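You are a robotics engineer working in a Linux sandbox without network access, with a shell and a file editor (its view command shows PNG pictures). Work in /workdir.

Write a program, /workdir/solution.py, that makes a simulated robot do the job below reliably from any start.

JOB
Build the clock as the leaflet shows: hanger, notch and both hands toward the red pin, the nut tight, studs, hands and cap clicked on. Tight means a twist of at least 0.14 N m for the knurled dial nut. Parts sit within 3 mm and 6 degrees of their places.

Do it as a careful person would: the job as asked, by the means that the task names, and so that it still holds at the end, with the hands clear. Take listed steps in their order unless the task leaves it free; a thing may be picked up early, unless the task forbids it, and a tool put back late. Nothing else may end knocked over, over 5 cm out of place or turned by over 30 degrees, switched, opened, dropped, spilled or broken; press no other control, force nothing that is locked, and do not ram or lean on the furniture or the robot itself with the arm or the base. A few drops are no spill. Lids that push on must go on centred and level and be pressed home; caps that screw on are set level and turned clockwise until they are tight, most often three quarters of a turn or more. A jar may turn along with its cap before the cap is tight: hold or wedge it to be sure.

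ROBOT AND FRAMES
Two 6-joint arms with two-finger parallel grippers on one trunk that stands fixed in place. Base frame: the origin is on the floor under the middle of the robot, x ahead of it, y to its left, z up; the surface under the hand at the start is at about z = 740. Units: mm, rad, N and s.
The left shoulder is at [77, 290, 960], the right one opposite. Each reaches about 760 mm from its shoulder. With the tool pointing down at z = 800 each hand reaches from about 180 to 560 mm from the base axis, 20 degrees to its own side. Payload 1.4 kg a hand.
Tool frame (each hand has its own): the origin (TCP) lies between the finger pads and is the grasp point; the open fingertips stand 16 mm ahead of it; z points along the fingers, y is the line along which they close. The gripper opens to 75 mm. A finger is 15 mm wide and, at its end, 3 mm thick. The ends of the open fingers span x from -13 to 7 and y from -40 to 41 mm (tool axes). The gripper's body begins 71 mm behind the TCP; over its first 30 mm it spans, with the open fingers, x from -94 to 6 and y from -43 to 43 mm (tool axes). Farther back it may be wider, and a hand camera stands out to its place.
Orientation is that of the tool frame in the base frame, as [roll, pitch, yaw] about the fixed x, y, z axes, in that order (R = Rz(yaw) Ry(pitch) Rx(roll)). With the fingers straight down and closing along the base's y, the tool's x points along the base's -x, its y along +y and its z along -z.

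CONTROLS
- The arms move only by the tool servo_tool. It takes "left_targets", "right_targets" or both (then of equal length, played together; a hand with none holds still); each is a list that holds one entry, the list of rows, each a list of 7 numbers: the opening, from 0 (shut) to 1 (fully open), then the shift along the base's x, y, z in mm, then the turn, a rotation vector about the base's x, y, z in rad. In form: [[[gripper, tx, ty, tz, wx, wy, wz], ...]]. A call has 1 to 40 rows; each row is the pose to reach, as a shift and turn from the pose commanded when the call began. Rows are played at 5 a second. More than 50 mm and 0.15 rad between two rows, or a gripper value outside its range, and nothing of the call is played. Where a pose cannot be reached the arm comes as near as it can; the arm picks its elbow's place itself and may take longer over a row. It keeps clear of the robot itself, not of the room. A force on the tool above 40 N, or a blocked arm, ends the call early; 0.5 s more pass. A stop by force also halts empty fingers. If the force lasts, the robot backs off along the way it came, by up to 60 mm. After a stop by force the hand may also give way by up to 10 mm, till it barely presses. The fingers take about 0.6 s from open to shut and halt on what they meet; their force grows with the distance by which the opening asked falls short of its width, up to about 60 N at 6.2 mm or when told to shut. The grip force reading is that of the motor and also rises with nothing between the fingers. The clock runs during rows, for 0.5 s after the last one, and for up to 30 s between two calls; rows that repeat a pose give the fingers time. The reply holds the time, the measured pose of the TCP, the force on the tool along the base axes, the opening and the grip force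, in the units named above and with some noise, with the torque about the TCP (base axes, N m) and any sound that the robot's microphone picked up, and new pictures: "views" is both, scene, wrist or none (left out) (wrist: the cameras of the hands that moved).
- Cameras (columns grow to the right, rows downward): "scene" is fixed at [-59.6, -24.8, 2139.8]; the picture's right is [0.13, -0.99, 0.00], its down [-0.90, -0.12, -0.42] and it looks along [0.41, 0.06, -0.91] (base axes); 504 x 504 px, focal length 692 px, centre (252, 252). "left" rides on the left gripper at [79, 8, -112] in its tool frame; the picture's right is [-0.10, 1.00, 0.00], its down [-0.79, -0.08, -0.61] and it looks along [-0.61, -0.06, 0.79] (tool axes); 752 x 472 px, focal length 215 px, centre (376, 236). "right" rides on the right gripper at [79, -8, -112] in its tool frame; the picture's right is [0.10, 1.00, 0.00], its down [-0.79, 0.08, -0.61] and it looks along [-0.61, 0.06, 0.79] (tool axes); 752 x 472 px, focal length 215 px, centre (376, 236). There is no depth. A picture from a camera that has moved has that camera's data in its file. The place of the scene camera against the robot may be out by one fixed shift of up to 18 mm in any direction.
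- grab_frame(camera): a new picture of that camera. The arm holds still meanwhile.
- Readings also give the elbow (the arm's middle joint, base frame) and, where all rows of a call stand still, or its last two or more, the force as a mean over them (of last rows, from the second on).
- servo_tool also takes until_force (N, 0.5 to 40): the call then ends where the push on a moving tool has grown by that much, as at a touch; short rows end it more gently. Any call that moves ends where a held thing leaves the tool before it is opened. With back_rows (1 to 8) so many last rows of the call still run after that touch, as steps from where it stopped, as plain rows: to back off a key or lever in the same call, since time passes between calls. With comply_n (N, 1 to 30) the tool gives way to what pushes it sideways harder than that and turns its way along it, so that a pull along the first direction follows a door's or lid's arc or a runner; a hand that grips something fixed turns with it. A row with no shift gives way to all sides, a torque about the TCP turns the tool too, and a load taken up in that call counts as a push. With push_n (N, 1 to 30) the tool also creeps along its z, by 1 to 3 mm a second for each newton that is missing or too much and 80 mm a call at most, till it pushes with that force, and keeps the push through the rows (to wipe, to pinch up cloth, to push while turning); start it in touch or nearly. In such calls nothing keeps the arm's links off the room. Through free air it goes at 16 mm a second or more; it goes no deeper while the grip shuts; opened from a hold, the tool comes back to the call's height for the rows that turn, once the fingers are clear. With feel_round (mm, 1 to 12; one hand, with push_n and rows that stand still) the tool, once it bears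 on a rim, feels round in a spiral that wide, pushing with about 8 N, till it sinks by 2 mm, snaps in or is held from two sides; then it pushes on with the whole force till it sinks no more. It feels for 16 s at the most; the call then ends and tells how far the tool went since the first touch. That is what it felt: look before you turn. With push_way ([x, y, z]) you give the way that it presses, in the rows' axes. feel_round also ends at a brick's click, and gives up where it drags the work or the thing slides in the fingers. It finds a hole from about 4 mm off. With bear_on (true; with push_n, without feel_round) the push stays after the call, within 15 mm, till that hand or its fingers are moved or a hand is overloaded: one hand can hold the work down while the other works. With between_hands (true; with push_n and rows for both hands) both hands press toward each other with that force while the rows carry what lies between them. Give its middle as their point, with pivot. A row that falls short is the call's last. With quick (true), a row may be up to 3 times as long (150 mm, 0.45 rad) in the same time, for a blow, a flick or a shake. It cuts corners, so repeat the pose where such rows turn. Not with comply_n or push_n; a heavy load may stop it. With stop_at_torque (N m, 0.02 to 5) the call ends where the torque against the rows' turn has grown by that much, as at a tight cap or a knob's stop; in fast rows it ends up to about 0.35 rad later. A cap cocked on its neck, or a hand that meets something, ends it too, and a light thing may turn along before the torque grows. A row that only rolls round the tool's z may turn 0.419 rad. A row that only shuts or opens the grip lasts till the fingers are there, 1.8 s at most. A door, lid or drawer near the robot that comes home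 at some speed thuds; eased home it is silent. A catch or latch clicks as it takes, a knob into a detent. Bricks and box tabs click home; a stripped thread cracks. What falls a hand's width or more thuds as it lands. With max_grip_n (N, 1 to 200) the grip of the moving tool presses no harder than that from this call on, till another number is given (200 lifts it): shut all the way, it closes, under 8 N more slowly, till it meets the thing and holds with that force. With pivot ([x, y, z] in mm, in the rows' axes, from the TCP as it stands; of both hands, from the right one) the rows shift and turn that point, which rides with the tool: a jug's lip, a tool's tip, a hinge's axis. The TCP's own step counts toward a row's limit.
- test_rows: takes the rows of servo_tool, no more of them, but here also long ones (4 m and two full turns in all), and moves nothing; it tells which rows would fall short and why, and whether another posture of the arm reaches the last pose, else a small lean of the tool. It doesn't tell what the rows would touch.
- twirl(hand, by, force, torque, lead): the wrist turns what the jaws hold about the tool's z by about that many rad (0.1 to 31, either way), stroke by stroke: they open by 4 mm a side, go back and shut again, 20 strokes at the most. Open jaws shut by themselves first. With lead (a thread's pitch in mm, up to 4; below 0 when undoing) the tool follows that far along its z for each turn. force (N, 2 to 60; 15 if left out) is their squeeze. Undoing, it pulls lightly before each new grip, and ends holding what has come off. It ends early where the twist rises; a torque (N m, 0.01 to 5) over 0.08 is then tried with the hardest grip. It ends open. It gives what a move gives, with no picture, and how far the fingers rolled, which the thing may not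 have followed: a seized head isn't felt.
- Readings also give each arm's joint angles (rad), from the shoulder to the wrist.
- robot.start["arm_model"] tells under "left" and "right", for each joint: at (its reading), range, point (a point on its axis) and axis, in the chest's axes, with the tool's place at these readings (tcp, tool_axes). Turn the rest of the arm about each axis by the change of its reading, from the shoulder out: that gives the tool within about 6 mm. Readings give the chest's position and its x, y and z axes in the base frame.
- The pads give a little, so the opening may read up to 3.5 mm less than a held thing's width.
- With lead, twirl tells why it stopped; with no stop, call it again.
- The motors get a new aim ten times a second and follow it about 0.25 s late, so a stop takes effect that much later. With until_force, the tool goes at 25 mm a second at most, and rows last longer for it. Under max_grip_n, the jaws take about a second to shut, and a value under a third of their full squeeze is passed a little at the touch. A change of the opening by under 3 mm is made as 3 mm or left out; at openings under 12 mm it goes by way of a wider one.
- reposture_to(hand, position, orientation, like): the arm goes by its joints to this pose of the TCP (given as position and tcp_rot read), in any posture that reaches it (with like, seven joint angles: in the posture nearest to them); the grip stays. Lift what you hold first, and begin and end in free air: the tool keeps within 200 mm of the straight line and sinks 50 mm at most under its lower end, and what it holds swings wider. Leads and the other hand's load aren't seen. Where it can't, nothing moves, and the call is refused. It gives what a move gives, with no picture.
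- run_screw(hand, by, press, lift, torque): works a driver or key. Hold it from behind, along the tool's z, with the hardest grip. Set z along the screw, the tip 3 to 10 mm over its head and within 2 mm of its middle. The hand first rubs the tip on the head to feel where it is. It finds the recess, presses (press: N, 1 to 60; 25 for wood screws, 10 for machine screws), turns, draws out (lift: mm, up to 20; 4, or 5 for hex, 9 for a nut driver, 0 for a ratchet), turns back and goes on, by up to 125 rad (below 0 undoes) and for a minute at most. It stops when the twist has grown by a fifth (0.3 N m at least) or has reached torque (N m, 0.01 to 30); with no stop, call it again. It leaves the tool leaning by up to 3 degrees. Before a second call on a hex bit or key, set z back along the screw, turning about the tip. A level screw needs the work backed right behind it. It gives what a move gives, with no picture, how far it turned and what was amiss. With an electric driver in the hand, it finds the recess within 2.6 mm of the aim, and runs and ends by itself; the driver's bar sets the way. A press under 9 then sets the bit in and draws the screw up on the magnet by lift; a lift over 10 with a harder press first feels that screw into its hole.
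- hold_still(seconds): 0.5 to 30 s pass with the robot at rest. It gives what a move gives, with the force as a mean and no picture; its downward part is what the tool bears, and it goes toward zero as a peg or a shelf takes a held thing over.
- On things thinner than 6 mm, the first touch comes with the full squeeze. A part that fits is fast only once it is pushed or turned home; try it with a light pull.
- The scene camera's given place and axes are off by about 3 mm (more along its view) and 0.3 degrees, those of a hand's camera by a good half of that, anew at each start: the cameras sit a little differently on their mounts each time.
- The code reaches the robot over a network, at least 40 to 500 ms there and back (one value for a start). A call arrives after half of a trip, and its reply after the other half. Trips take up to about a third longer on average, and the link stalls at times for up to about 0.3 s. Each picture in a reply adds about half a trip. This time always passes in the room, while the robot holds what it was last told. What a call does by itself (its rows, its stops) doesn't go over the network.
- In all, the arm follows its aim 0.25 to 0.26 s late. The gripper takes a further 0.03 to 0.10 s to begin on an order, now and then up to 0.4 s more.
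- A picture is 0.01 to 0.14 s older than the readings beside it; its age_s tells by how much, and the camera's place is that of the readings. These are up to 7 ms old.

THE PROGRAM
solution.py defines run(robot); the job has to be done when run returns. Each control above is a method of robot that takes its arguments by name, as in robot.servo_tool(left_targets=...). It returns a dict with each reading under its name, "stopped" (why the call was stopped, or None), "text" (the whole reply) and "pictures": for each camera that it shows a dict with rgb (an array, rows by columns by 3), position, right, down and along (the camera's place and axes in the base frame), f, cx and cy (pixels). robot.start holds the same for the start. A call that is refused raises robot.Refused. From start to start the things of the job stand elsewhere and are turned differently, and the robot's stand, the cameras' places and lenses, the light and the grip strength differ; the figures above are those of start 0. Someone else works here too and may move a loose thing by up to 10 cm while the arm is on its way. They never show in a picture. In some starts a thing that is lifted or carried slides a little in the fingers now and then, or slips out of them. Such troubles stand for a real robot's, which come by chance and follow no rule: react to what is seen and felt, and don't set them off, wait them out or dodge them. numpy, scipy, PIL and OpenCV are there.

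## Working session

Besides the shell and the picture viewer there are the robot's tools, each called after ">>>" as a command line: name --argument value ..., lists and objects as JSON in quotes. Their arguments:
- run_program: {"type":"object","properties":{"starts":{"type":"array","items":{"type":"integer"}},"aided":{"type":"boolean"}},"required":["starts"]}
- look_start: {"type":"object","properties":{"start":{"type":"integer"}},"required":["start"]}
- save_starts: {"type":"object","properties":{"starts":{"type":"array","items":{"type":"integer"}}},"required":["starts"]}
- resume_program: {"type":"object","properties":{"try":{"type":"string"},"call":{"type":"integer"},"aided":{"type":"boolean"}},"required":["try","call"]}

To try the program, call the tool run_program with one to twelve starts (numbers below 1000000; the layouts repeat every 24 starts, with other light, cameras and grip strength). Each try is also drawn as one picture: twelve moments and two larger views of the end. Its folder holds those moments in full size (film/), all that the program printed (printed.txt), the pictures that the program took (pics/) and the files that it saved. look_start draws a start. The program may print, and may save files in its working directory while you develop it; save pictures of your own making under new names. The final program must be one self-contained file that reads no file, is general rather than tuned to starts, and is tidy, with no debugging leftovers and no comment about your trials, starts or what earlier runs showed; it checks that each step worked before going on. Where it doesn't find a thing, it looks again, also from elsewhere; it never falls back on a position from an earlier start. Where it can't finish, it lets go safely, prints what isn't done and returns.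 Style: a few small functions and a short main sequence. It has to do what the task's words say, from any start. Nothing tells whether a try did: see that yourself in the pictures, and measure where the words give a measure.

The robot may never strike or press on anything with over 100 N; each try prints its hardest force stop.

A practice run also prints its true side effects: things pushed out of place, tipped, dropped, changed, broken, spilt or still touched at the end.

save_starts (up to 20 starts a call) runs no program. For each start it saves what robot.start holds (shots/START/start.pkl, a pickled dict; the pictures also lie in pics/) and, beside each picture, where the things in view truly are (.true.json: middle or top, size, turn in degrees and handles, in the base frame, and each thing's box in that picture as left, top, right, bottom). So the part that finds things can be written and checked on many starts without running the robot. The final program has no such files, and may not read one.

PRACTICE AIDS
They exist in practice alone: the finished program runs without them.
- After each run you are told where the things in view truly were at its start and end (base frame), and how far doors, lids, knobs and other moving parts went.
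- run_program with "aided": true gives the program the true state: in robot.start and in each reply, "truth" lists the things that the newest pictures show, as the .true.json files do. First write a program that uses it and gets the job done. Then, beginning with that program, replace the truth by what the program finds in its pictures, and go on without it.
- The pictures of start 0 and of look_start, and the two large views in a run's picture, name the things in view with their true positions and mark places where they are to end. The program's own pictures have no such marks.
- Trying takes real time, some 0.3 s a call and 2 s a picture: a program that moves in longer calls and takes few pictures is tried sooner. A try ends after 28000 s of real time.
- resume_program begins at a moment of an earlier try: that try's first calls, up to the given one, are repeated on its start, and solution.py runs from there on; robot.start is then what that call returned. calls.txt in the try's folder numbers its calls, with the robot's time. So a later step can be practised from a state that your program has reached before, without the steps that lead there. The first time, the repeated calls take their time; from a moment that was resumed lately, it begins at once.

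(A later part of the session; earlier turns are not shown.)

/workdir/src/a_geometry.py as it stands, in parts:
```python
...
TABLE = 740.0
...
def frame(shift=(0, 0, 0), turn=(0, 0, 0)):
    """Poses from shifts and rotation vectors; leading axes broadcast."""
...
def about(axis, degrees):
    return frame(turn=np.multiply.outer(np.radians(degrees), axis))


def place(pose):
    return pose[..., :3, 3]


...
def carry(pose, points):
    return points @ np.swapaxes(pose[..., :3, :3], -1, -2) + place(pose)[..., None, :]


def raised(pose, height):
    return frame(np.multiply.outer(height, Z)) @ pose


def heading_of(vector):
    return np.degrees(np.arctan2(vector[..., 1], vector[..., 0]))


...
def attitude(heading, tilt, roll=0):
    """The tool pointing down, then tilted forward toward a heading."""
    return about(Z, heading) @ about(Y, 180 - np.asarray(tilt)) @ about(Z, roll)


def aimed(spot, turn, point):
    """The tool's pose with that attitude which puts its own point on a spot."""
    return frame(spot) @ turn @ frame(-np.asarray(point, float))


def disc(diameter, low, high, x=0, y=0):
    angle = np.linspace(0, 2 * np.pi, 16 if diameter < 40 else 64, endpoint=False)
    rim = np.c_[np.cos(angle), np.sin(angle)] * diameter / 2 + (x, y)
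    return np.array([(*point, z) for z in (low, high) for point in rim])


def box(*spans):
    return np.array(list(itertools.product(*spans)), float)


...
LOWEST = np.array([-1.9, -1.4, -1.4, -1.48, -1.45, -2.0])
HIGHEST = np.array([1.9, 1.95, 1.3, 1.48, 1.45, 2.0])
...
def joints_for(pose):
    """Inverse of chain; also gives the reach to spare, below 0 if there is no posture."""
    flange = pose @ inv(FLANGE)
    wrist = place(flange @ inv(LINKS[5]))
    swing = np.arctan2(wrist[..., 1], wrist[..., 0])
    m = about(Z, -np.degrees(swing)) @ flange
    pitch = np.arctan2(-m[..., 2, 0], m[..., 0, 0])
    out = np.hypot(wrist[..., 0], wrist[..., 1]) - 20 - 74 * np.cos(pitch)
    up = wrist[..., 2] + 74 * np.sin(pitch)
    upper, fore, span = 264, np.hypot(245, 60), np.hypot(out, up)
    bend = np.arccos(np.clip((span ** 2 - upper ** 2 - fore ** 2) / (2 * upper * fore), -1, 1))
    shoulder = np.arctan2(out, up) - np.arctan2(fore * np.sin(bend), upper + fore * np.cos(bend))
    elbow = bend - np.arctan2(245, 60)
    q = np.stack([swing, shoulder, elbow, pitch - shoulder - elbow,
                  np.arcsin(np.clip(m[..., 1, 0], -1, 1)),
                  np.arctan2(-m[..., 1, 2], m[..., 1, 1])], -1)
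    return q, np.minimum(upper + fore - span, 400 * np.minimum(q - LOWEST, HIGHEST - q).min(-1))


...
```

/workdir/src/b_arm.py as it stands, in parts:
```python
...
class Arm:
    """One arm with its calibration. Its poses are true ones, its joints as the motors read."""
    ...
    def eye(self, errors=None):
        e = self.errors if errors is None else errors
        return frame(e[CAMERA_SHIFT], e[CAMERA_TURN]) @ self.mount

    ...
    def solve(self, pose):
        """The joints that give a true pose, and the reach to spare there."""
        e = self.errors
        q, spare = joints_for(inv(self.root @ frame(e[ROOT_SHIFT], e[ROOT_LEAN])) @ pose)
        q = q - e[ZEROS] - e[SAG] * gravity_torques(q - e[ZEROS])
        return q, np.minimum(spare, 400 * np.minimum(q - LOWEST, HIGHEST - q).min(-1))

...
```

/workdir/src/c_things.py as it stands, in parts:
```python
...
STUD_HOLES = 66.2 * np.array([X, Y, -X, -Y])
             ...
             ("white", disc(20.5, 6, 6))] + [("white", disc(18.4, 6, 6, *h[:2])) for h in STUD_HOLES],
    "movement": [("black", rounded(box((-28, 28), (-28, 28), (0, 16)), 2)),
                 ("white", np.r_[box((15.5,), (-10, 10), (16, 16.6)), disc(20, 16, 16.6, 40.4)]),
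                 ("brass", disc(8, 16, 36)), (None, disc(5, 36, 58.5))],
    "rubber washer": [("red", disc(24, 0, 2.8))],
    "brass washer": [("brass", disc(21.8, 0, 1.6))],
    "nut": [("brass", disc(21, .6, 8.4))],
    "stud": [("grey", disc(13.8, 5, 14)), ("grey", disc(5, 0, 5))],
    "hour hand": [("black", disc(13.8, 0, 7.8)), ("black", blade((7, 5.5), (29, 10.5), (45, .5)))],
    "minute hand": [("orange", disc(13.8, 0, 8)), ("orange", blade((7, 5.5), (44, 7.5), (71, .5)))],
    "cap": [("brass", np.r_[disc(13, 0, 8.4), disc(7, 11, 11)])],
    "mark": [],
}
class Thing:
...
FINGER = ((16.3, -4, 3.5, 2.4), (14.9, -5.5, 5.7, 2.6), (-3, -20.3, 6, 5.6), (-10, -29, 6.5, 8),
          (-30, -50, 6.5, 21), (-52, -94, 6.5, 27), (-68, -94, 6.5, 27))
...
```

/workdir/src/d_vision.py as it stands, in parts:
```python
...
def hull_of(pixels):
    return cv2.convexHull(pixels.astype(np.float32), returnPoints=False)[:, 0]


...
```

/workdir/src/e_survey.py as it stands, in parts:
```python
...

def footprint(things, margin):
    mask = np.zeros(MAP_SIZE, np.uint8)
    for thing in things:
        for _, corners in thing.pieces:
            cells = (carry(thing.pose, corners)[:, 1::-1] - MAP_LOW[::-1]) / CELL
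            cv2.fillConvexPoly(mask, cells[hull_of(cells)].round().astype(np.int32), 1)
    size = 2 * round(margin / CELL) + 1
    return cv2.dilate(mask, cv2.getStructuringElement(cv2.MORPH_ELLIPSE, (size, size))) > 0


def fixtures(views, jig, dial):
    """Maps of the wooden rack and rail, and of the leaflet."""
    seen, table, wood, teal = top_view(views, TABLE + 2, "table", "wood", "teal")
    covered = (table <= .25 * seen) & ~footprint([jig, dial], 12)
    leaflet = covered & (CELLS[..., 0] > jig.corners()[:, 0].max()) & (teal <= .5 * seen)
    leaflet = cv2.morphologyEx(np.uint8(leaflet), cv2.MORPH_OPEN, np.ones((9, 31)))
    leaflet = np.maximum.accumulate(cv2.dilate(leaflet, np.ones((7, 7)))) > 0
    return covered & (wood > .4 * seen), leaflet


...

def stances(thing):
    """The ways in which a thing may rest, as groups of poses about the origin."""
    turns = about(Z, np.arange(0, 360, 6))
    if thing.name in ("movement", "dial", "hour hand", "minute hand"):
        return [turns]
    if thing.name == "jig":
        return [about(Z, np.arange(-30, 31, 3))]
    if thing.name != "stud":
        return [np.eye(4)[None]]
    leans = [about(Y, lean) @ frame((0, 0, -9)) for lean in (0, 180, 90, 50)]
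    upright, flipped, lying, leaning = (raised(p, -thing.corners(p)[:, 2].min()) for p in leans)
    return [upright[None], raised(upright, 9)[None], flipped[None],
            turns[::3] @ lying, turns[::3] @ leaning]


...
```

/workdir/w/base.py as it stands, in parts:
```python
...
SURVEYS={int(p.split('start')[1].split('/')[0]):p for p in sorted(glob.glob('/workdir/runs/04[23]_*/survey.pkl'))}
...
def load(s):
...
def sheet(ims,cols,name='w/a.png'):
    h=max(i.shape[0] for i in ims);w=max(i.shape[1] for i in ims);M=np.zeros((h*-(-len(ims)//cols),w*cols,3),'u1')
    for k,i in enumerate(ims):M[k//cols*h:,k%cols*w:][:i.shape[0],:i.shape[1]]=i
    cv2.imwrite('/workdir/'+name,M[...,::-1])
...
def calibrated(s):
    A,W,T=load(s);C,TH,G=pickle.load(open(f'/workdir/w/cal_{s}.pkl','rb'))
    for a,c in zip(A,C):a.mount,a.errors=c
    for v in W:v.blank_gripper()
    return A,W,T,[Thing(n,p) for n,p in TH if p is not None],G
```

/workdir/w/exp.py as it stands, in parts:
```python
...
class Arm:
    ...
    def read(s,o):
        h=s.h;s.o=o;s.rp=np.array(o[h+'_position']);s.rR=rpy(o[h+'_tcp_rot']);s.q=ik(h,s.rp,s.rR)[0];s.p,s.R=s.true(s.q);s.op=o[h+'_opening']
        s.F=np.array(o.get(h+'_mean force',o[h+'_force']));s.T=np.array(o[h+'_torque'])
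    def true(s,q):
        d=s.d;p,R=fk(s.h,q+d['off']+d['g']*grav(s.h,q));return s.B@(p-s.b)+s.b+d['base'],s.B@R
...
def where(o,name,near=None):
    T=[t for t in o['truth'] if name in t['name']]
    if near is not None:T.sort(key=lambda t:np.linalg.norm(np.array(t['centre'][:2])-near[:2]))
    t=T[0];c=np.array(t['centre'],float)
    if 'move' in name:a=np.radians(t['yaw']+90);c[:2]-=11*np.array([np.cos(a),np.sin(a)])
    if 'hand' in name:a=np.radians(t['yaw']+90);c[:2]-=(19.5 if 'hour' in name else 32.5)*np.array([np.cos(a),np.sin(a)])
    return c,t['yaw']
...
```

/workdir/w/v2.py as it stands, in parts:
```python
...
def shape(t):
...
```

```bash
cd /workdir; cat runs/026*/solution.py; grep -v truth runs/026*/printed.txt | tail -24 | cut -c1-170; grep -l "corner\|diag" runs/0*/solution.py; cat runs/017*/solution.py | head -40; tail -22 runs/038*/text.txt; cat runs/038*/calls.txt | tail -3
```

```text
import sys
sys.path.insert(0,'/workdir/w')
from exp import *
def run(robot):
    L=Arm(robot,'left');Rr=Arm(robot,'right');restore('j',L,Rr);g=S['g']
    J=np.array([520.5,48.5,806.]);c=J.copy();y=-75
    def sweep(c,a,b,**k):
        n=int(abs(b-a)/6)+1
        return L.play([L.solve(tcp(c,orient(y,25),g),orient(y,25)) for y in list(np.linspace(a,b,n+1))[1:]+[b]*2],**k)
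    L.go(tcp(c+8*Z,orient(y,25),g),orient(y,25),step=3);print('pull',L.p+L.R@g-J,L.F);truth(L.snap(),'nut')
    L.go(tcp(c,orient(y,25),g),orient(y,25),step=3)
    for k in range(16):
        L.grip(30);sweep(c,y,50);y=50;L.fine(tcp(c,orient(y,25),g),orient(y,25),tol=1.5,ztol=1,n=3);L.grip(0)
        for b in (10,-30,-70,-110):
            sweep(c-3*Z,y,b);y=b;R=orient(y,25);lag=np.degrees(Rot.from_matrix(L.R@R.T).as_rotvec())
            print(k,y,L.p+L.R@g-J,'rot',lag,L.F,L.T.tolist())
            if lag[2]>2:break
        truth(L.snap(),'dial nut');c[2]=(L.p+L.R@g)[2]
        store(f'k{k}',L,Rr)
        if lag[2]>2:break
8 -70 [ 1.6 -0.4 -4.5] rot [-0.6 -0.3  0.1] [-1.4 -0.1 -1. ] [0.05, -0.01, 0.07]
8 -110 [ 0.8 -1.2 -4.3] rot [-0.3 -0.5 -0.3] [-7.7  2.2 -0.4] [0.03, -0.03, 0.05]
== stored k8 at call 401
grip 29.5 0.0
fine 1 [ 1.  -0.9 -0.7]
grip 19.3 60.2
9 10 [ 1.   0.5 -4.5] rot [ 0.1 -0.1  0.1] [ 4.5 -3.2  1.2] [-0.03, 0.14, 0.03]
9 -30 [ 1.1  0.8 -5.1] rot [-0.2 -0.   0.1] [ 2.6 -2.   0.7] [0.07, 0.02, 0.04]
9 -70 [ 1.   0.3 -4.8] rot [-0.2 -0.3  0.2] [-6.3  1.9  0.1] [0.03, 0.03, 0.05]
9 -110 [ 1.5 -0.6 -5. ] rot [-0.2 -0.3  0.4] [-7.8  2.1 -0.3] [0.06, 0.04, 0.08]
== stored k9 at call 411
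grip 30.3 0.0
fine 1 [0.5 0.5 0.9]
grip 19.6 60.2
10 10 [ 1.2  1.4 -4.3] rot [-0.1 -0.7  0. ] [ 3.1 -2.2  1.3] [0.09, 0.12, 0.05]
10 -30 [ 2.   0.2 -4.7] rot [-0.1 -0.4  0.9] [ 4.5 -2.6  1.4] [-0.02, 0.18, 0.08]
10 -70 [ 1.8 -0.9 -4.8] rot [-0.6  0.1  1.4] [-6.2  1.4 -0.1] [-0.08, -0.12, 0.24]
10 -110 [ 1.3 -1.8 -4.8] rot [-0.7  0.1  2. ] [-7.8  1.6  0.6] [-0.06, -0.02, 0.35]
== stored k10 at call 421
grip 30.3 0.1
fine 2 [-0.9  0.4 -0.2]
grip 19.3 60.8
11 10 [-1.1  1.1 -4.9] rot [-0.2  0.1  2.4] [ 3.4 -3.8  1.3] [0.05, 0.05, 0.35]
== stored k11 at call 429
runs/016_start0/solution.py
import sys
sys.path.insert(0,'/workdir/w')
from exp import *
def run(robot):
    L=Arm(robot,'left');Rr=Arm(robot,'right');restore('a',L,Rr)
    g=np.array([-1,.6,10.6]);R=orient(-29,22);J=np.array([519.5,50,797.])
    for k in range(4):
        R=orient(-29+.5*k,22);d=np.array([1,-1,0])/2**.5;c=J+[28,-28,-27]
        T=rv(np.radians(7)*np.cross(Z,d));gc=R.T@(c-tcp(J,R,g))
        L.go(tcp(J+14*Z,R,g),R,step=6)
        L.go(tcp(c-3.5*d+12*Z,T@R,gc),T@R,step=6)
        for name,dd,z,TT in (('down',-3.5,2,T),('side',5,2,T),('level',5,0,rv(np.radians(3)*np.cross(Z,d))),('level',5,-3,np.eye(3)),('free',0,-3,np.eye(3))):
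            L.go(tcp(c+dd*d+z*Z,TT@R,gc),TT@R,step=2,comp=False);print(k,name,L.p+L.R@gc-c,L.p+L.R@g-J,L.F)
        if (L.p+L.R@g-J)[2]<2:break
    L.grip(25);up(L,70);truth(L.snap(),'move');store('b',L,Rr)
    g,a=pick(L,'rubber',[388,-110],741.5,-45,22,40,g=(4.5,0,16),touch=True,force=4)
    R=orient(-30,22);J=np.array([520,49.5,787.5])
    L.go(tcp(L.p*[1,1,0]+870*Z,R,g),R);L.go(tcp(J+70*Z,R,g),R);L.go(tcp(J+48*Z,R,g),R);truth(L.snap(),'rubber');S['g']=g;store('c',L,Rr)
    for z in (42,38,34,30,26,22,18,14,10,5,2):
        L.go(tcp(J+z*Z,R,g),R,step=2,hold=2,comp=False);e=L.p+L.R@g-J;print(z,e,L.F)
        if e[2]-z>6:break
    truth(L.snap(),'rubber')
    L.go(L.p,L.R);L.grip(35);truth(L.snap(),'rubber');up(L,70);truth(L.snap(),'rubber');store('d',L,Rr)
time: 945.2
left_position: [448.0, 48.3, 880.7]
left_tcp_rot: [-3.094, 0.485, 2.646]
left_force: [1.0, 0.4, -0.4]
left_mean force: [-0.13, 0.06, -0.81]
left_torque: [0.0, 0.01, -0.01]
left_opening: 26.2
left_finger_force: 0.2
left_joint angles: [0.564, 0.508, 0.0, 1.613, 0.534, 1.557, 0.061]
left_elbow: [184.9, 220.9, 1191.1]
right_position: [545.0, 4.2, 880.7]
right_tcp_rot: [-3.056, 0.766, -1.85]
right_force: [7.0, 2.5, -0.7]
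right_mean force: [5.78, 2.47, -1.19]
right_torque: [-0.04, 0.07, 0.02]
right_opening: 0.0
right_finger_force: 45.3
right_joint angles: [0.471, 0.813, 0.0, 1.201, 0.489, 1.107, -0.63]
right_elbow: [249.1, -204.0, 1141.0]
right joints allow a turn about the tool's z of: [2.793, -1.396]
chest position: [-0.0, -0.0, 960.0]
chest axes: [[1.0, 0.0, 0.0], [0.0, 1.0, 0.0], [0.0, 0.0, 1.0]]
494 938.3 s servo_tool
495 943.0 s servo_tool
496 945.2 s servo_tool
```

```bash
cd /workdir; python - <<'E'
import re
p='src/a_geometry.py';s=open(p).read()
s=s.replace('''    """Inverse of chain; also gives the reach to spare, below 0 if there is no posture."""''','''    """Inverse of chain; also gives the reach to spare, below 0 if the pose is too far off."""''')
s=s.replace('''    bend = np.arccos(np.clip((span ** 2 - upper ** 2 - fore ** 2) / (2 * upper * fore), -1, 1))''','''    bend = np.arccos(np.clip((span ** 2 - upper ** 2 - fore ** 2) / (2 * upper * fore), -1, .995))''')
s=s.replace('''    return q, np.minimum(upper + fore - span, 400 * np.minimum(q - LOWEST, HIGHEST - q).min(-1))''','''    return q, upper + fore - span''')
open(p,'w').write(s)
p='src/c_things.py';s=open(p).read()
s=s.replace('''    "mark": [],''','''    "cup": [(None, disc(92, 0, 52))],
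    "mark": [],''')
open(p,'w').write(s)
p='src/e_survey.py';s=open(p).read()
a=s.index('def footprint');b=s.index('def fixtures')
s=s[:a]+'''def relief(things):
    """A map of how high the things stand."""
    tops = np.zeros(MAP_SIZE, np.float32)
    pieces = [carry(thing.pose, corners) for thing in things for _, corners in thing.pieces]
    for corners in sorted(pieces, key=lambda corners: corners[:, 2].max()):
        cells = (corners[:, 1::-1] - MAP_LOW[::-1]) / CELL
        cv2.fillConvexPoly(tops, np.int32(cells[hull_of(cells)].round()), corners[:, 2].max())
    return tops


def widened(tops, margin):
    size = 2 * round(margin / CELL) + 1
    return cv2.dilate(tops, cv2.getStructuringElement(cv2.MORPH_ELLIPSE, (size, size)))


def footprint(things, margin=0):
    return widened(relief(things), margin) > 0


'''+s[b:]
s=re.sub(r'    print\("   ".*\n','',s)
open(p,'w').write(s)
E
cat > src/f_planning.py <<'E'


# -------------------------------------------------------------------- planning

# How a part is taken: its width there, the height of the fingertips' middle on it, the squeeze.
GRIPS = {
    "movement": (8, 24, 60), "rubber washer": (24, 2.5, 4), "brass washer": (21.8, 2.5, 15),
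    "nut": (21, 5.5, 60), "stud": (13.8, 11, 60), "hour hand": (13.8, 5, 60),
    "minute hand": (13.8, 5, 60), "cap": (13, 7, 60),
}
ROOM = 11                               # by which the fingers open wider than a part
TURNS = about(Z, np.arange(0, 360, 10))
TRUNK = Thing("trunk", np.eye(4), [(None, box((0, 165), (-400, 400), (0, 905)))])


def grasps(name):
    """The tool's poses on a part, in the part's frame."""
    headings = np.arange(0, 360, 10)
    if name.endswith("hand"):
        headings = headings[abs(np.sin(np.radians(headings))) < .4]
    tilts = np.arange(-140, 220, 10) if name == "stud" else np.arange(-30, 51, 5)
    heading, tilt = box(headings, tilts).T
    fingertip = np.outer(np.clip(tilt / 15, -1, 1), 3 * X) + 13.3 * Z
    return aimed(GRIPS[name][1] * Z, attitude(heading, tilt), fingertip)


def hand_points(width, gap):
    """Points on the hand with its camera, and where its fingers pass as they close."""
    depths, *section = np.array(FINGER[::-1]).T
    points = [box(np.linspace(-94, 6, 6), np.linspace(-44, 44, 5), (-64, -100)),
              box((62, 79, 92), (-22, 0, 22), (-128, -98)), box((97,), (-8, 8), (-112,))]
    for z in (16.3, 14.9, 11, 6, 0, -7, -15, -25, -37, -52):
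        low, high, thick = (np.interp(z, depths, values) for values in section)
        across = np.linspace(width / 2 + 1, gap / 2 + thick, 3)
        points.append(box(np.linspace(low, high, 3 if z > -10 else 5), np.r_[across, -across], (z,)))
    return np.concatenate(points)


def sunk(points, tops):
    """How far each set of points reaches into what stands on a map."""
    cells = np.clip(((points[..., :2] - MAP_LOW) / CELL).round().astype(int), 0, np.subtract(MAP_SIZE, 1))
    return (tops[cells[..., 0], cells[..., 1]] - points[..., 2]).max(-1)


def effort(arm, tools, width, tops):
    """How awkward each pose of the tool is for an arm, infinite where it won't do."""
    q, spare = arm.solve(tools)
    spare = np.minimum(spare, arm.solve(raised(tools, 30))[1])
    can = np.flatnonzero(spare > 2)
    points = carry(tools[can], hand_points(width, width + ROOM))
    tilt = np.degrees(np.arcsin(-tools[can, 2, 0]))
    cost = np.full(len(tools), np.inf)
    cost[can] = (20 / spare[can] + ((tilt - 25) / 25) ** 2 + (q[can, 4:] ** 2).sum(1) / 4
                 + sum(sunk(points, widened(tops, margin)) > -2 for margin in (4, 6, 10) ) * (points[..., 2].min(1) > 0)
                 + np.where(sunk(points, widened(tops, 2)) > -1, np.inf, 0))
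    return cost


def efforts(arms, name, poses, tops):
    """The effort of holding a part in each pose, by each arm and grasp."""
    holds = grasps(name)
    up = np.einsum("pi,gij->pgj", poses[:, 2, :3], holds[:, :3, :3])
    which = np.nonzero((abs(up[..., 1]) < .08) & (up[..., 2] < -.6) & (up[..., 0] < .55))
    tools = poses[which[0]] @ holds[which[1]]
    _, first, same = np.unique((tools.reshape(-1, 16) @ np.sqrt(np.arange(2, 18))).round(4),
                               return_index=True, return_inverse=True)
    table = np.full((len(poses), len(arms), len(holds)), np.inf)
    for k, arm in enumerate(arms):
        table[which[0], k, which[1]] = effort(arm, tools[first], GRIPS[name][0], tops)[same]
    return table.reshape(len(poses), -1)


def resting_poses(thing, tops):
    """Poses in which a part can be put down on free spots that both arms reach."""
    room = cv2.distanceTransform(np.uint8(tops < TABLE), cv2.DIST_L2, 5) * CELL
    merit = np.minimum(room, 60) - norm(CELLS - (380, 0), axis=-1) / 6 - 100 * (room < 25)
    leans = [np.eye(4)] + [resting(thing, lean) for lean in (50, 100) if thing.name == "stud"]
    poses = []
    for _ in range(4):
        spot = CELLS[np.unravel_index(merit.argmax(), MAP_SIZE)]
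        merit[norm(CELLS - spot, axis=-1) < 60] = -np.inf
        poses += [frame((*spot, TABLE)) @ TURNS @ lean for lean in leans]
    poses = np.concatenate(poses)
    around = thing.corners(poses) * (1, 1, 0) + TABLE * Z
    return poses[sunk(around, widened(tops, 12)) < 0]


def next_move(arms, thing, goals, rests, tops):
    """The first move of the easiest way to bring a part to one of the goals, if need be by way
    of resting poses: (cost, arm, grasp, where to, whether that is a goal)."""
    poses = np.concatenate([goals, rests])
    table = efforts(arms, thing.name, np.concatenate([thing.pose[None], poses]), tops)
    left = np.r_[np.zeros(len(goals)), np.full(len(rests), np.inf)]
    for _ in range(3):
        onward = (table[1:] + left[:, None]).min(0)
        left[len(goals):] = (table[1 + len(goals):] + onward).min(1) + 4
    total = table[0] + table[1:] + left[:, None]
    target, choice = np.unravel_index(total.argmin(), total.shape)
    arm, grasp = divmod(choice, total.shape[1] // len(arms))
    return total.min(), arms[arm], grasps(thing.name)[grasp], poses[target], target < len(goals)
E
python - <<'E'
p='/workdir/src/e_survey.py';s=open(p).read()
s=s.replace('''def stances(thing):''','''def resting(thing, lean):
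    """A stud's pose when it rests on a level top with that lean, its head over the origin."""
    pose = about(Y, lean) @ frame((0, 0, -9))
    return raised(pose, -thing.corners(pose)[:, 2].min())


def stances(thing):''')
s=s.replace('''    leans = [about(Y, lean) @ frame((0, 0, -9)) for lean in (0, 180, 90, 50)]
    upright, flipped, lying, leaning = (raised(p, -thing.corners(p)[:, 2].min()) for p in leans)
''','''    upright, flipped, lying, leaning = (resting(thing, lean) for lean in (0, 180, 90, 50))
''')
open(p,'w').write(s)
p='/workdir/src/b_arm.py';s=open(p).read()
s=s.replace('''        return q, np.minimum(spare, 400 * np.minimum(q - LOWEST, HIGHEST - q).min(-1))''','''        spare = np.minimum(spare, 400 * np.minimum(q - LOWEST, HIGHEST - q).min(-1))
        return np.clip(q, LOWEST, HIGHEST), spare''')
open(p,'w').write(s)
E
cat > w/p1.py <<'E'
exec(open('/workdir/w/base.py').read())
def layout(i):
    s=pickle.load(open(f'/workdir/shots/{i}/start.pkl','rb'));T={}
    for c in ['scene','left','right']:
        for t in json.load(open(f'/workdir/shots/{i}/pics/000_{c}.true.json'))['things']:T[(t['name'],tuple(t['centre']))]=t
    class Rb:start=s
    A=[Arm(Rb,h) for h in('left','right')];P=[]
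    for t in T.values():
        n=[k for k in ['movement','rubber washer','brass washer','nut','stud','hour hand','minute hand','cap','dial'] if k in t['name']][0]
        p=frame([*t['centre'][:2],max(740,t['foot_top_z'][0])])@about(Z,t['yaw']+90)@frame((-11 if 'move' in n else -19.5 if 'hour h' in n else -32.5 if 'minute' in n else 0,0,0))
        th=Thing(n,p)
        if n=='stud' and t['tilt']:th.pose=p@resting(th,50 if t['tilt']<60 else 90 if t['tilt']<100 else 180)
        P.append(th)
    D=[t for t in P if t.name=='dial'][0];P.remove(D);c=place(D.pose)
    J=Thing('jig',frame((c[0]-55,c[1]-235,740)));cup=Thing('cup',frame((c[0],c[1],740)))
    fx=np.full(MAP_SIZE,TABLE-6,np.float32);fx[CELLS[...,0]>J.pose[0,3]+212]=1200
    if i in SURVEYS:
        f=f'/workdir/w/fx_{i}.pkl'
        if not os.path.exists(f):
            A2,W,T2,F,G=calibrated(i);w,l=fixtures(W,*F[:2]);M=np.float32([[1,0,(carry(inv(G),np.array([[500,0,0]]))[0,1])/2],[0,1,(carry(inv(G),np.array([[500,0,0]]))[0,0]-500)/2]])
            pickle.dump([cv2.warpAffine(np.uint8(m),M,(700,400))>0 for m in(w,l)],open(f,'wb'))
        w,l=pickle.load(open(f,'rb'));fx[:]=TABLE-6;fx[w]=756;fx[l]=1200
    return A,J,D,cup,P,fx
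SEAT={'movement':30,'rubber washer':46,'brass washer':55,'nut':57,'stud':50,'hour hand':68,'minute hand':76,'cap':84.5}
if __name__=='__main__':
  for i in map(int,sys.argv[1:]) if sys.argv[1:] else range(24):
    A,J,D,cup,P,fx=layout(i);out=[];t0=time.time();D2=Thing('dial',raised(J.pose,49));holes=list(STUD_HOLES)
    for n in SEAT:
      for t in [t for t in P if t.name==n]:
        dial=D if n in('movement','rubber washer') else D2
        tops=np.maximum(fx,relief([TRUNK,J,cup,dial]+[u for u in P if u is not t]));txt=''
        G=raised(J.pose,SEAT[n])[None]
        if n=='stud':G=np.concatenate([G@frame(h) for h in holes])
        if n[-4:]!='hand' and n!='movement':G=(G[:,None]@TURNS).reshape(-1,4,4)
        for k in range(4):
            c,a,g,to,done=next_move(A,t,G,resting_poses(t,tops),tops)
            if c==np.inf:
                tops2=np.maximum(fx,relief([TRUNK,J,cup,D]+[u for u in P if u is not t and u.pose[2,3]<760]))
                c,a,g,to,done=next_move(A,t,resting_poses(t,tops),G[:0],tops2);done=False;txt+='EARLY '
            if c==np.inf:txt+='FAIL';t.pose=G[0];break
            T0,T1=t.pose@g,to@g;f=lambda T:'%d/%d'%(heading_of(T[:3,1])-90,np.degrees(np.arcsin(-T[2,0])))
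            txt+=f'{a.name[0]}{c:.0f}:{f(T0)}>{f(T1)} ';t.pose=to
            if done:break
        if n=='stud':holes=[h for h in holes if norm(place(J.pose)[:2]+h[:2]-t.pose[:2,3])>5]
        out.append(n[:3]+' '+txt)
    print(i,'%.0fs'%(time.time()-t0),'| '.join(out))
E
python w/p1.py
```

```text
0 11s mov l3:64/25>-100/25 | rub EARLY r0:27/25>40/25 EARLY r0:40/25>40/25 EARLY r0:40/25>40/25 EARLY r0:40/25>40/25 | bra EARLY r0:22/25>50/25 EARLY r0:50/25>50/25 EARLY r0:50/25>50/25 EARLY r0:50/25>50/25 | nut l1:-42/29>-50/29 | nut EARLY l0:19/25>-40/25 EARLY l0:-40/25>-40/25 EARLY l0:-40/25>-40/25 EARLY l0:-40/25>-40/25 | stu r0:-6/29>39/29 | stu r2:18/40>30/40 | stu l1:-58/29>-19/29 | stu l1:-50/29>-30/29 | hou l2:14/30>-10/29 | cap l3:-25/29>-10/29 
1 8s mov l1:-79/29>10/29 | rub EARLY r0:39/25>40/25 EARLY r0:40/25>40/25 EARLY r0:40/25>40/25 EARLY r0:40/25>40/25 | bra EARLY r0:29/24>50/25 EARLY l0:-49/25>-40/25 EARLY l0:-40/25>-40/25 EARLY l0:-40/25>-40/25 | nut r3:9/45>50/45 | nut EARLY FAIL| stu l0:-25/29>-20/29 | stu l1:-39/29>-10/29 | stu r1:2/40>30/40 | stu l3:-61/50>-19/50 | hou l3:-25/29>0/29 | cap l3:-51/40>-9/40 
2 8s mov l1:-67/29>-10/29 | rub EARLY r0:35/25>50/25 EARLY r0:50/25>50/25 EARLY r0:50/25>50/25 EARLY r0:50/25>50/25 | bra EARLY r0:27/25>40/25 EARLY r0:40/25>40/25 EARLY r0:40/25>40/25 EARLY r0:40/25>40/25 | nut r6:18/50>40/50 | nut EARLY l6:27/39>-40/39 EARLY l0:-40/24>-40/24 EARLY l0:-40/24>-40/24 EARLY l0:-40/24>-40/24 | stu r0:18/29>40/29 | stu r0:-12/29>30/29 | stu r5:26/49>40/50 | stu r2:5/40>29/39 | hou l8:-12/40>-90/40 r3:-260/29>0/29 | cap r5:1/40>10/40 
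3 9s mov l1:-37/29>-19/29 | rub EARLY r0:49/25>40/25 EARLY r0:40/25>40/25 EARLY r0:40/25>40/25 EARLY r0:40/25>40/25 | bra EARLY r0:27/24>59/25 EARLY r0:59/25>59/25 EARLY r0:59/25>59/25 EARLY r0:59/25>59/25 | nut l2:-33/30>0/29 | nut EARLY l3:31/24>-40/24 EARLY l0:-40/24>-40/24 EARLY l0:-40/24>-40/24 EARLY l0:-40/24>-40/24 | stu l0:-49/29>-20/29 | stu l1:-28/29>-10/29 | stu EARLY FAIL| stu EARLY FAIL| hou l3:78/29>-10/29 | cap l3:-49/29>-9/29 
4 8s mov l2:-266/25>-100/25 | rub EARLY r0:34/25>39/25 EARLY r0:39/25>39/25 EARLY r0:39/25>39/25 EARLY r0:39/25>39/25 | bra EARLY r0:36/25>59/25 EARLY l0:-60/25>-40/25 EARLY l0:-40/25>-40/25 EARLY l0:-40/25>-40/25 | nut l1:-62/24>-9/25 | nut EARLY l0:41/25>-50/24 EARLY r0:50/24>39/24 EARLY r0:39/24>39/24 EARLY r0:39/24>39/24 | stu l4:-31/39>-29/40 | stu l0:-16/30>-20/29 | stu r1:17/29>40/29 | stu l1:5/30>-19/29 | hou l8:-18/25>-39/25 r7:-10/25>-260/25 l3:-90/25>10/25 | cap r4:25/40>59/40 
5 8s mov l1:-32/25>-59/25 | rub EARLY l0:-46/24>-39/24 EARLY l0:-39/24>-39/24 EARLY l0:-39/24>-39/24 EARLY l0:-39/24>-39/24 | bra EARLY l0:-33/24>-50/24 EARLY r0:50/25>40/25 EARLY r0:40/25>40/25 EARLY r0:40/25>40/25 | nut r3:5/45>50/45 | nut EARLY l0:-22/29>-49/29 EARLY r0:50/25>50/25 EARLY r0:50/25>50/25 EARLY r0:50/25>50/25 | stu l1:-30/29>-19/29 | stu r1:12/40>39/40 | stu l1:9/30>-9/30 | stu l2:-44/40>-20/40 | hou l3:-87/35>10/34 | cap l2:-36/29>-10/29 
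6 8s mov l3:-36/45>50/45 | rub EARLY r0:25/25>40/25 EARLY r0:40/25>40/25 EARLY r0:40/25>40/25 EARLY r0:40/25>40/25 | bra EARLY r0:18/25>59/25 EARLY r0:59/25>59/25 EARLY r0:59/25>59/25 EARLY r0:59/25>59/25 | nut r2:31/40>50/40 | nut EARLY l1:-53/29>-40/29 EARLY l0:-40/24>-40/24 EARLY l0:-40/24>-40/24 EARLY l0:-40/24>-40/24 | stu EARLY FAIL| stu l0:-42/29>-29/29 | stu l1:-57/29>-19/29 | stu r1:21/29>40/29 | hou l2:-54/25>-10/25 | cap r4:27/40>60/39 
7 9s mov l1:0/29>-30/29 | rub EARLY l0:-28/25>-50/25 EARLY l0:-50/25>-50/25 EARLY l0:-50/25>-50/25 EARLY l0:-50/25>-50/25 | bra EARLY l0:-34/25>-40/25 EARLY l0:-40/25>-40/25 EARLY l0:-40/25>-40/25 EARLY l0:-40/25>-40/25 | nut l3:-48/40>0/40 | nut EARLY l3:-80/24>-50/25 EARLY r0:39/25>39/25 EARLY r0:39/25>39/25 EARLY r0:39/25>39/25 | stu l0:0/29>-20/30 | stu r5:58/40>40/40 | stu r5:9/29>40/29 l0:-39/30>-10/30 | stu r9:-38/40>40/40 l1:-39/39>-9/40 | hou l8:37/24>39/24 l3:-110/29>10/29 | cap EARLY FAIL
8 9s mov l2:-101/20>50/20 | rub EARLY r0:36/24>50/24 EARLY l0:-50/25>-40/25 EARLY l0:-40/25>-40/25 EARLY l0:-40/25>-40/25 | bra EARLY r0:36/25>60/25 EARLY r0:60/25>60/25 EARLY r0:60/25>60/25 EARLY r0:60/25>60/25 | nut r5:13/45>50/45 | nut EARLY l0:41/24>-39/24 EARLY l0:-39/24>-39/24 EARLY l0:-39/24>-39/24 EARLY l0:-39/24>-39/24 | stu l1:-3/29>-30/29 | stu l3:-31/50>-20/49 | stu EARLY FAIL| stu r1:6/29>39/29 | hou l3:-90/25>10/25 | cap l2:-29/25>-9/25 
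9 8s mov l2:-101/34>-10/34 | rub EARLY r0:16/25>40/25 EARLY r0:40/25>40/25 EARLY r0:40/25>40/25 EARLY r0:40/25>40/25 | bra EARLY r0:30/25>50/25 EARLY l0:-50/25>-50/25 EARLY l0:-50/25>-50/25 EARLY l0:-50/25>-50/25 | nut r2:6/34>20/34 | nut EARLY l0:-12/24>-40/24 EARLY l0:-40/24>-40/24 EARLY l0:-40/24>-40/24 EARLY l0:-40/24>-40/24 | stu r1:-16/29>30/29 | stu r1:32/29>20/29 | stu r2:-1/40>40/40 | stu r3:38/50>30/50 | hou l8:39/25>-90/25 r3:80/34>10/34 | cap r3:12/40>10/40 
10 8s mov l2:-112/25>50/25 | rub EARLY l0:-41/25>-49/25 EARLY l0:-49/25>-49/25 EARLY l0:-49/25>-49/25 EARLY l0:-49/25>-49/25 | bra EARLY r0:17/25>29/25 EARLY r0:29/25>29/25 EARLY r0:29/25>29/25 EARLY r0:29/25>29/25 | nut r2:18/40>50/40 | nut EARLY l1:-40/34>-59/34 EARLY r0:59/25>40/24 EARLY r0:40/24>40/24 EARLY r0:40/24>40/24 | stu r1:20/29>50/29 | stu r1:6/30>40/30 | stu l0:-37/30>-19/30 | hou l2:3/24>0/25 | cap l2:-42/25>-10/24 
11 9s mov l2:-93/34>0/34 | rub EARLY r2:27/25>40/25 EARLY r0:40/25>40/25 EARLY r0:40/25>40/25 EARLY r0:40/25>40/25 | bra EARLY r0:31/25>59/25 EARLY l0:-60/25>-29/24 EARLY l0:-29/24>-29/24 EARLY l0:-29/24>-29/24 | nut r2:18/34>20/34 | nut EARLY r1:57/25>59/24 EARLY r0:59/24>59/24 EARLY r0:59/24>59/24 EARLY r0:59/24>59/24 | stu EARLY FAIL| stu r0:34/29>30/29 | stu r1:5/40>19/40 | stu l1:-47/29>-19/29 | hou l8:14/25>-90/24 r3:90/34>10/34 | cap r3:8/34>10/34 
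12 9s mov l1:-77/25>-30/25 | rub EARLY r0:30/25>50/25 EARLY l0:-50/25>-39/25 EARLY l0:-39/25>-39/25 EARLY l0:-39/25>-39/25 | bra EARLY r1:52/29>29/29 EARLY r0:29/24>29/24 EARLY r0:29/24>29/24 EARLY r0:29/24>29/24 | nut r2:16/34>49/34 | nut EARLY l2:29/25>-30/25 EARLY l0:-30/25>-30/25 EARLY l0:-30/25>-30/25 EARLY l0:-30/25>-30/25 | stu EARLY FAIL| stu r1:11/29>39/29 | stu r1:34/29>30/29 | stu l1:-64/39>-20/40 | hou r3:48/34>10/34 | cap r7:-265/45>59/45 
13 11s mov l1:-71/24>20/24 | rub EARLY l0:-45/25>-40/25 EARLY l0:-40/25>-40/25 EARLY l0:-40/25>-40/25 EARLY l0:-40/25>-40/25 | bra EARLY r0:31/25>50/25 EARLY r0:50/25>50/25 EARLY r0:50/25>50/25 EARLY r0:50/25>50/25 | nut l1:-54/25>-10/25 | nut EARLY l0:22/24>-39/25 EARLY r0:40/25>40/25 EARLY r0:40/25>40/25 EARLY r0:40/25>40/25 | stu l0:-48/29>-20/29 | stu EARLY l3:87/9>-50/9 l0:-59/29>-9/29 | stu l1:10/29>-30/30 | stu r5:10/29>40/29 l1:-40/29>-20/29 | hou l4:-109/20>10/20 | cap l3:-43/34>-10/35 
14 9s mov l1:-36/24>-19/24 | rub EARLY r0:41/25>50/25 EARLY l0:-49/24>-39/24 EARLY l0:-39/24>-39/24 EARLY l0:-39/24>-39/24 | bra EARLY r0:38/24>50/24 EARLY r0:50/24>50/24 EARLY r0:50/24>50/24 EARLY r0:50/24>50/24 | nut r2:6/34>50/34 | nut EARLY l0:8/20>-49/20 EARLY l0:-60/25>-30/25 EARLY l0:-30/25>-30/25 EARLY l0:-30/25>-30/25 | stu l0:-44/29>-29/29 | stu r1:7/29>30/29 | stu l0:-52/29>-20/29 | hou l8:71/25>-90/24 r3:90/34>10/34 | cap r3:25/34>60/34 
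15 10s mov l2:78/25>-80/25 | rub EARLY r0:28/25>50/25 EARLY r0:50/25>50/25 EARLY r0:50/25>50/25 EARLY r0:50/25>50/25 | bra EARLY r0:27/25>40/25 EARLY r0:40/25>40/25 EARLY r0:40/25>40/25 EARLY r0:40/25>40/25 | nut r2:8/34>50/34 | nut EARLY l0:-43/25>-40/25 EARLY l0:-40/25>-40/25 EARLY l0:-40/25>-40/25 EARLY l0:-40/25>-40/25 | stu EARLY l0:1/29>-40/29 l0:-40/29>-29/29 | stu r4:-268/49>30/49 | stu l1:-75/30>-20/29 | hou l11:47/0>-30/0 l3:-60/25>-10/25 | cap r3:4/34>60/34 
16 10s mov l2:-101/24>20/24 | rub EARLY r0:23/24>50/25 EARLY r0:50/25>50/25 EARLY r0:50/25>50/25 EARLY r0:50/25>50/25 | bra EARLY r0:30/24>40/25 EARLY l0:-39/24>-39/24 EARLY l0:-39/24>-39/24 EARLY l0:-39/24>-39/24 | nut l2:-51/29>-50/29 | nut EARLY l0:24/25>-29/25 EARLY l0:-29/25>-29/25 EARLY l0:-29/25>-29/25 EARLY l0:-29/25>-29/25 | stu r0:17/29>39/29 | stu r0:-8/29>30/30 | stu r1:1/40>39/40 | stu r3:21/39>29/39 | hou l8:74/15>-10/15 | cap l3:-60/29>-10/29 
17 9s mov l2:90/25>-90/25 | rub EARLY l0:-47/25>-40/25 EARLY l0:-40/25>-40/25 EARLY l0:-40/25>-40/25 EARLY l0:-40/25>-40/25 | bra EARLY r0:29/25>50/25 EARLY l0:-49/24>-49/24 EARLY l0:-49/24>-49/24 EARLY l0:-49/24>-49/24 | nut l1:-56/25>-10/24 | nut EARLY l1:-269/25>-49/25 EARLY r0:40/25>40/25 EARLY r0:40/25>40/25 EARLY r0:40/25>40/25 | stu l0:-36/29>-29/29 | stu r1:30/29>40/29 | stu r3:17/50>49/50 | stu r3:14/50>39/50 | hou l8:22/25>-120/25 l3:30/25>-10/25 | cap l7:-63/50>-10/50 
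18 11s mov l1:-56/24>20/24 | rub EARLY l0:-36/25>-39/25 EARLY l0:-39/25>-39/25 EARLY l0:-39/25>-39/25 EARLY l0:-39/25>-39/25 | bra EARLY l1:-91/24>-60/24 EARLY r0:59/24>59/24 EARLY r0:59/24>59/24 EARLY r0:59/24>59/24 | nut l2:-54/29>0/29 | nut EARLY l4:-37/25>-30/24 EARLY l0:-30/24>-30/24 EARLY l0:-30/24>-30/24 EARLY l0:-30/24>-30/24 | stu l0:-16/29>-20/29 | stu r1:5/40>40/40 | stu r9:58/40>40/40 l0:-39/29>-10/29 | stu l1:-48/29>-19/30 | hou l8:-9/29>-120/30 l3:30/25>-10/25 | cap EARLY l0:-9/29>-40/29 l2:-40/24>-10/24 
19 9s mov l1:19/25>-30/25 | rub EARLY l0:-27/25>-49/25 EARLY l0:-49/25>-49/25 EARLY l0:-49/25>-49/25 EARLY l0:-49/25>-49/25 | bra EARLY r0:33/24>39/24 EARLY r0:39/24>39/24 EARLY r0:39/24>39/24 EARLY r0:39/24>39/24 | nut l2:-11/29>0/29 | nut EARLY l0:-11/24>-40/24 EARLY l0:-40/24>-40/24 EARLY l0:-40/24>-40/24 EARLY l0:-40/24>-40/24 | stu l1:-29/29>-20/29 | stu l1:-48/40>-9/40 | stu l1:5/40>-19/40 | stu l1:-56/40>-10/40 | hou l2:9/29>-10/29 | cap r9:7/50>39/50 
20 9s mov l6:-78/25>0/25 l1:-100/29>0/29 | rub EARLY r0:39/29>40/29 EARLY r0:40/25>40/25 EARLY r0:40/25>40/25 EARLY r0:40/25>40/25 | bra EARLY r1:29/29>50/29 EARLY l0:-49/25>-40/25 EARLY l0:-40/25>-40/25 EARLY l0:-40/25>-40/25 | nut l5:-45/29>0/29 | nut EARLY l2:-16/25>-50/25 EARLY l0:-50/25>-50/25 EARLY l0:-50/25>-50/25 EARLY l0:-50/25>-50/25 | stu l1:-1/29>-20/29 | stu r1:16/40>30/40 | stu l1:-40/29>-9/29 | stu l1:-46/40>-20/40 | hou l3:-4/29>-10/29 | cap EARLY FAIL
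21 10s mov r1:-266/29>0/29 | rub EARLY r0:5/25>50/25 EARLY r0:50/25>50/25 EARLY r0:50/25>50/25 EARLY r0:50/25>50/25 | bra EARLY r1:-45/24>40/25 EARLY r0:40/25>40/25 EARLY r0:40/25>40/25 EARLY r0:40/25>40/25 | nut r1:-14/30>50/29 | nut EARLY l3:-13/34>-40/34 EARLY l0:-40/24>-40/24 EARLY l0:-40/24>-40/24 EARLY l0:-40/24>-40/24 | stu r0:6/20>29/20 | stu r14:-268/20>-230/10 l9:-50/50>-80/0 r2:-260/0>20/49 | stu r2:84/40>30/40 | stu r2:-9/39>30/40 | hou l3:-17/34>-10/34 
22 8s mov r1:-240/24>-40/24 | rub EARLY r0:3/25>59/25 EARLY l0:-59/25>-59/25 EARLY l0:-59/25>-59/25 EARLY l0:-59/25>-59/25 | bra EARLY FAIL| nut r1:20/25>9/25 | nut EARLY r2:22/25>40/25 EARLY r0:40/25>40/25 EARLY r0:40/25>40/25 EARLY r0:40/25>40/25 | stu r0:38/29>19/29 | stu r1:6/30>10/29 | stu r1:-53/20>29/20 | stu r1:6/30>19/30 | hou l5:-14/50>-10/50 | cap r5:-98/20>9/20 
23 11s mov l1:25/24>-59/25 | rub EARLY l0:-15/24>-50/25 EARLY l0:-50/25>-50/25 EARLY l0:-50/25>-50/25 EARLY l0:-50/25>-50/25 | bra EARLY l0:-36/25>-39/25 EARLY l0:-39/25>-39/25 EARLY l0:-39/25>-39/25 EARLY l0:-39/25>-39/25 | nut l1:-15/25>-10/24 | nut EARLY l4:-265/30>-60/30 EARLY r0:60/25>60/25 EARLY r0:60/25>60/25 EARLY r0:60/25>60/25 | stu EARLY l4:-6/40>-49/40 l0:-49/29>-20/29 | stu EARLY FAIL| stu l2:-7/29>-10/29 | stu r3:59/50>39/50 | hou l2:64/25>-10/25 | cap l2:-38/24>-9/25 
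```

```bash
cd /workdir; python - <<'E'
p='w/p1.py';s=open(p).read()
s=s.replace("['movement','rubber washer','brass washer','nut','stud','hour hand','minute hand','cap','dial']","['movement','rubber washer','brass washer','stud','hour hand','minute hand','nut','cap','dial']")
s=s.replace("'rubber washer':46,'brass washer':55","'rubber washer':50,'brass washer':59")
s=s.replace("        out.append(n[:3]+' '+txt)","        if n=='brass washer':t.pose=raised(t.pose,-4)\n        if 'EARLY' in txt or k or c>6:out.append(n[:3]+str(p0)+' '+txt)")
s=s.replace(";txt=''",";txt='';p0=t.pose[:2,3].astype(int)")
open(p,'w').write(s)
E
python w/p1.py
```

```text
0 5s min[484 435] l8:39/25>-80/25 r3:90/34>10/34 
1 4s min[656 214] l10:21/29>-19/29 
2 5s nut[ 743 -293] r6:18/50>40/50 | hou[513 273] l8:-12/40>-100/40 r3:-260/29>10/29 | min[667 145] EARLY FAIL
3 6s stu[ 635 -258] EARLY FAIL| stu[ 643 -111] EARLY FAIL| min[437 313] EARLY FAIL
4 4s hou[414 205] l8:10/25>-120/25 l3:30/25>-10/25 
5 4s 
6 5s stu[706 150] EARLY FAIL
7 6s stu[ 599 -244] r5:9/29>50/29 l0:-50/29>-10/30 | stu[ 638 -205] r9:-38/40>40/40 l1:-39/39>-9/40 | hou[454 488] l8:37/24>29/24 l3:-120/29>10/29 | min[379 351] EARLY FAIL| cap[720 158] EARLY FAIL
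8 5s stu[581 -10] EARLY FAIL| min[360 493] EARLY FAIL
9 5s hou[537 427] l8:39/25>-90/25 r3:80/34>10/34 | min[530 214] l8:27/25>-90/25 r3:80/34>10/34 
10 4s 
11 5s stu[ 767 -245] EARLY FAIL| hou[464 123] l8:24/25>-90/25 r3:80/34>10/34 
12 5s stu[540 -62] EARLY FAIL| min[463 165] EARLY FAIL| cap[551 -51] r7:-265/45>59/45 
13 6s stu[509 226] EARLY l3:87/9>-40/9 l0:-40/29>-10/29 | stu[ 597 -189] r5:10/29>50/29 l1:-50/29>-20/29 
14 4s hou[483 528] l8:71/25>-100/24 r3:80/34>10/34 | min[345 322] l8:-2/25>-90/25 r3:80/34>10/34 
15 5s stu[437  70] EARLY l0:1/29>-40/29 l0:-40/29>-29/29 | hou[519 176] l11:47/0>-30/0 l2:-60/29>-10/29 | min[413  13] r8:17/40>80/40 l3:-100/29>0/29 
16 4s hou[435 150] l8:-76/25>-90/25 r3:80/34>10/34 
17 5s hou[481 329] l8:22/25>-120/25 l3:30/25>-10/25 | min[243 348] l7:-99/9>20/9 | cap[668 118] l7:-63/50>-10/50 
18 6s stu[590  10] r9:58/40>50/40 l0:-50/30>-10/29 | hou[645 297] l8:-9/29>-120/30 l3:30/25>-10/25 | min[530 479] EARLY FAIL| cap[435 126] EARLY l0:-9/29>-50/29 l2:-50/24>-10/24 
19 4s min[500 252] l9:-11/45>29/45 l3:-120/29>10/29 | cap[ 739 -190] r9:7/50>39/50 
20 5s mov[406 105] l6:-78/25>0/25 l1:-100/29>0/29 | cap[732  56] EARLY FAIL
21 5s stu[ 558 -191] r13:-88/9>-200/-29 r3:-19/0>20/49 | min[449 107] EARLY FAIL
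22 5s bra[ 471 -363] EARLY FAIL| min[393  52] EARLY FAIL
23 6s stu[680 125] EARLY l4:-6/40>-30/40 l0:-30/29>-20/29 | stu[575  77] EARLY FAIL| min[492 317] EARLY FAIL
```

```bash
cd /workdir; cat > w/p2.py <<'E'
__name__='x';exec(open('/workdir/w/p1.py').read())
A,J,D,cup,P,fx=layout(0);a=A[0];r=np.arange(100,800,2.)
for z in (748,778,805,880):
    print(z,end=': ')
    for t in(-30,-15,0,15,25,35,40,45,50,55,60,65,70,80):
        T=aimed(np.c_[60+r,300+0*r,z+0*r],attitude(0,t),(3,0,13.3));s=a.solve(T)[1]>2
        print(f'{t}:{r[s].min():.0f}-{r[s].max():.0f}' if s.any() else f'{t}:none',end=' ')
    print()
ims=[]
for i,c in((3,(643,-111)),(6,(706,150)),(7,(720,158)),(20,(732,56)),(12,(540,-62)),(22,(471,-363)),(23,(575,77)),(11,(767,-245))):
    A,J,D,cup,P,fx=layout(i);tops=np.maximum(fx,relief([TRUNK,J,cup,D]+P));im=cv2.applyColorMap(np.uint8(np.clip((tops-734)*3.5,0,255)),cv2.COLORMAP_JET)[...,::-1]
    k=((np.array(c)-MAP_LOW)/CELL).astype(int);im=cv2.copyMakeBorder(im,100,100,100,100,0)[k[0]+10:k[0]+130,k[1]+40:k[1]+160][::-1,::-1];im=cv2.resize(im,None,fx=3,fy=3,interpolation=0);cv2.putText(im,str(i),(5,20),0,.7,(255,255,255));cv2.circle(im,(180,90),18,(255,255,255));ims.append(im)
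sheet(ims,4)
E
python w/p2.py
```

```text
748: -30:100-338 -15:100-418 0:100-484 15:164-552 25:210-596 35:256-640 40:278-660 45:298-680 50:316-698 55:330-714 60:342-728 65:392-740 70:444-750 80:538-760 
778: -30:100-326 -15:100-410 0:100-482 15:146-548 25:196-594 35:246-638 40:270-658 45:294-678 50:314-698 55:332-714 60:348-730 65:358-742 70:414-752 80:518-766 
805: -30:100-312 -15:100-400 0:100-476 15:120-544 25:172-590 35:230-634 40:256-656 45:282-676 50:306-696 55:328-714 60:346-730 65:362-744 70:376-754 80:496-770 
880: -30:100-244 -15:100-348 0:100-448 15:100-522 25:100-570 35:100-616 40:120-640 45:144-662 50:232-684 55:276-704 60:310-722 65:340-738 70:362-752 80:392-774 
```

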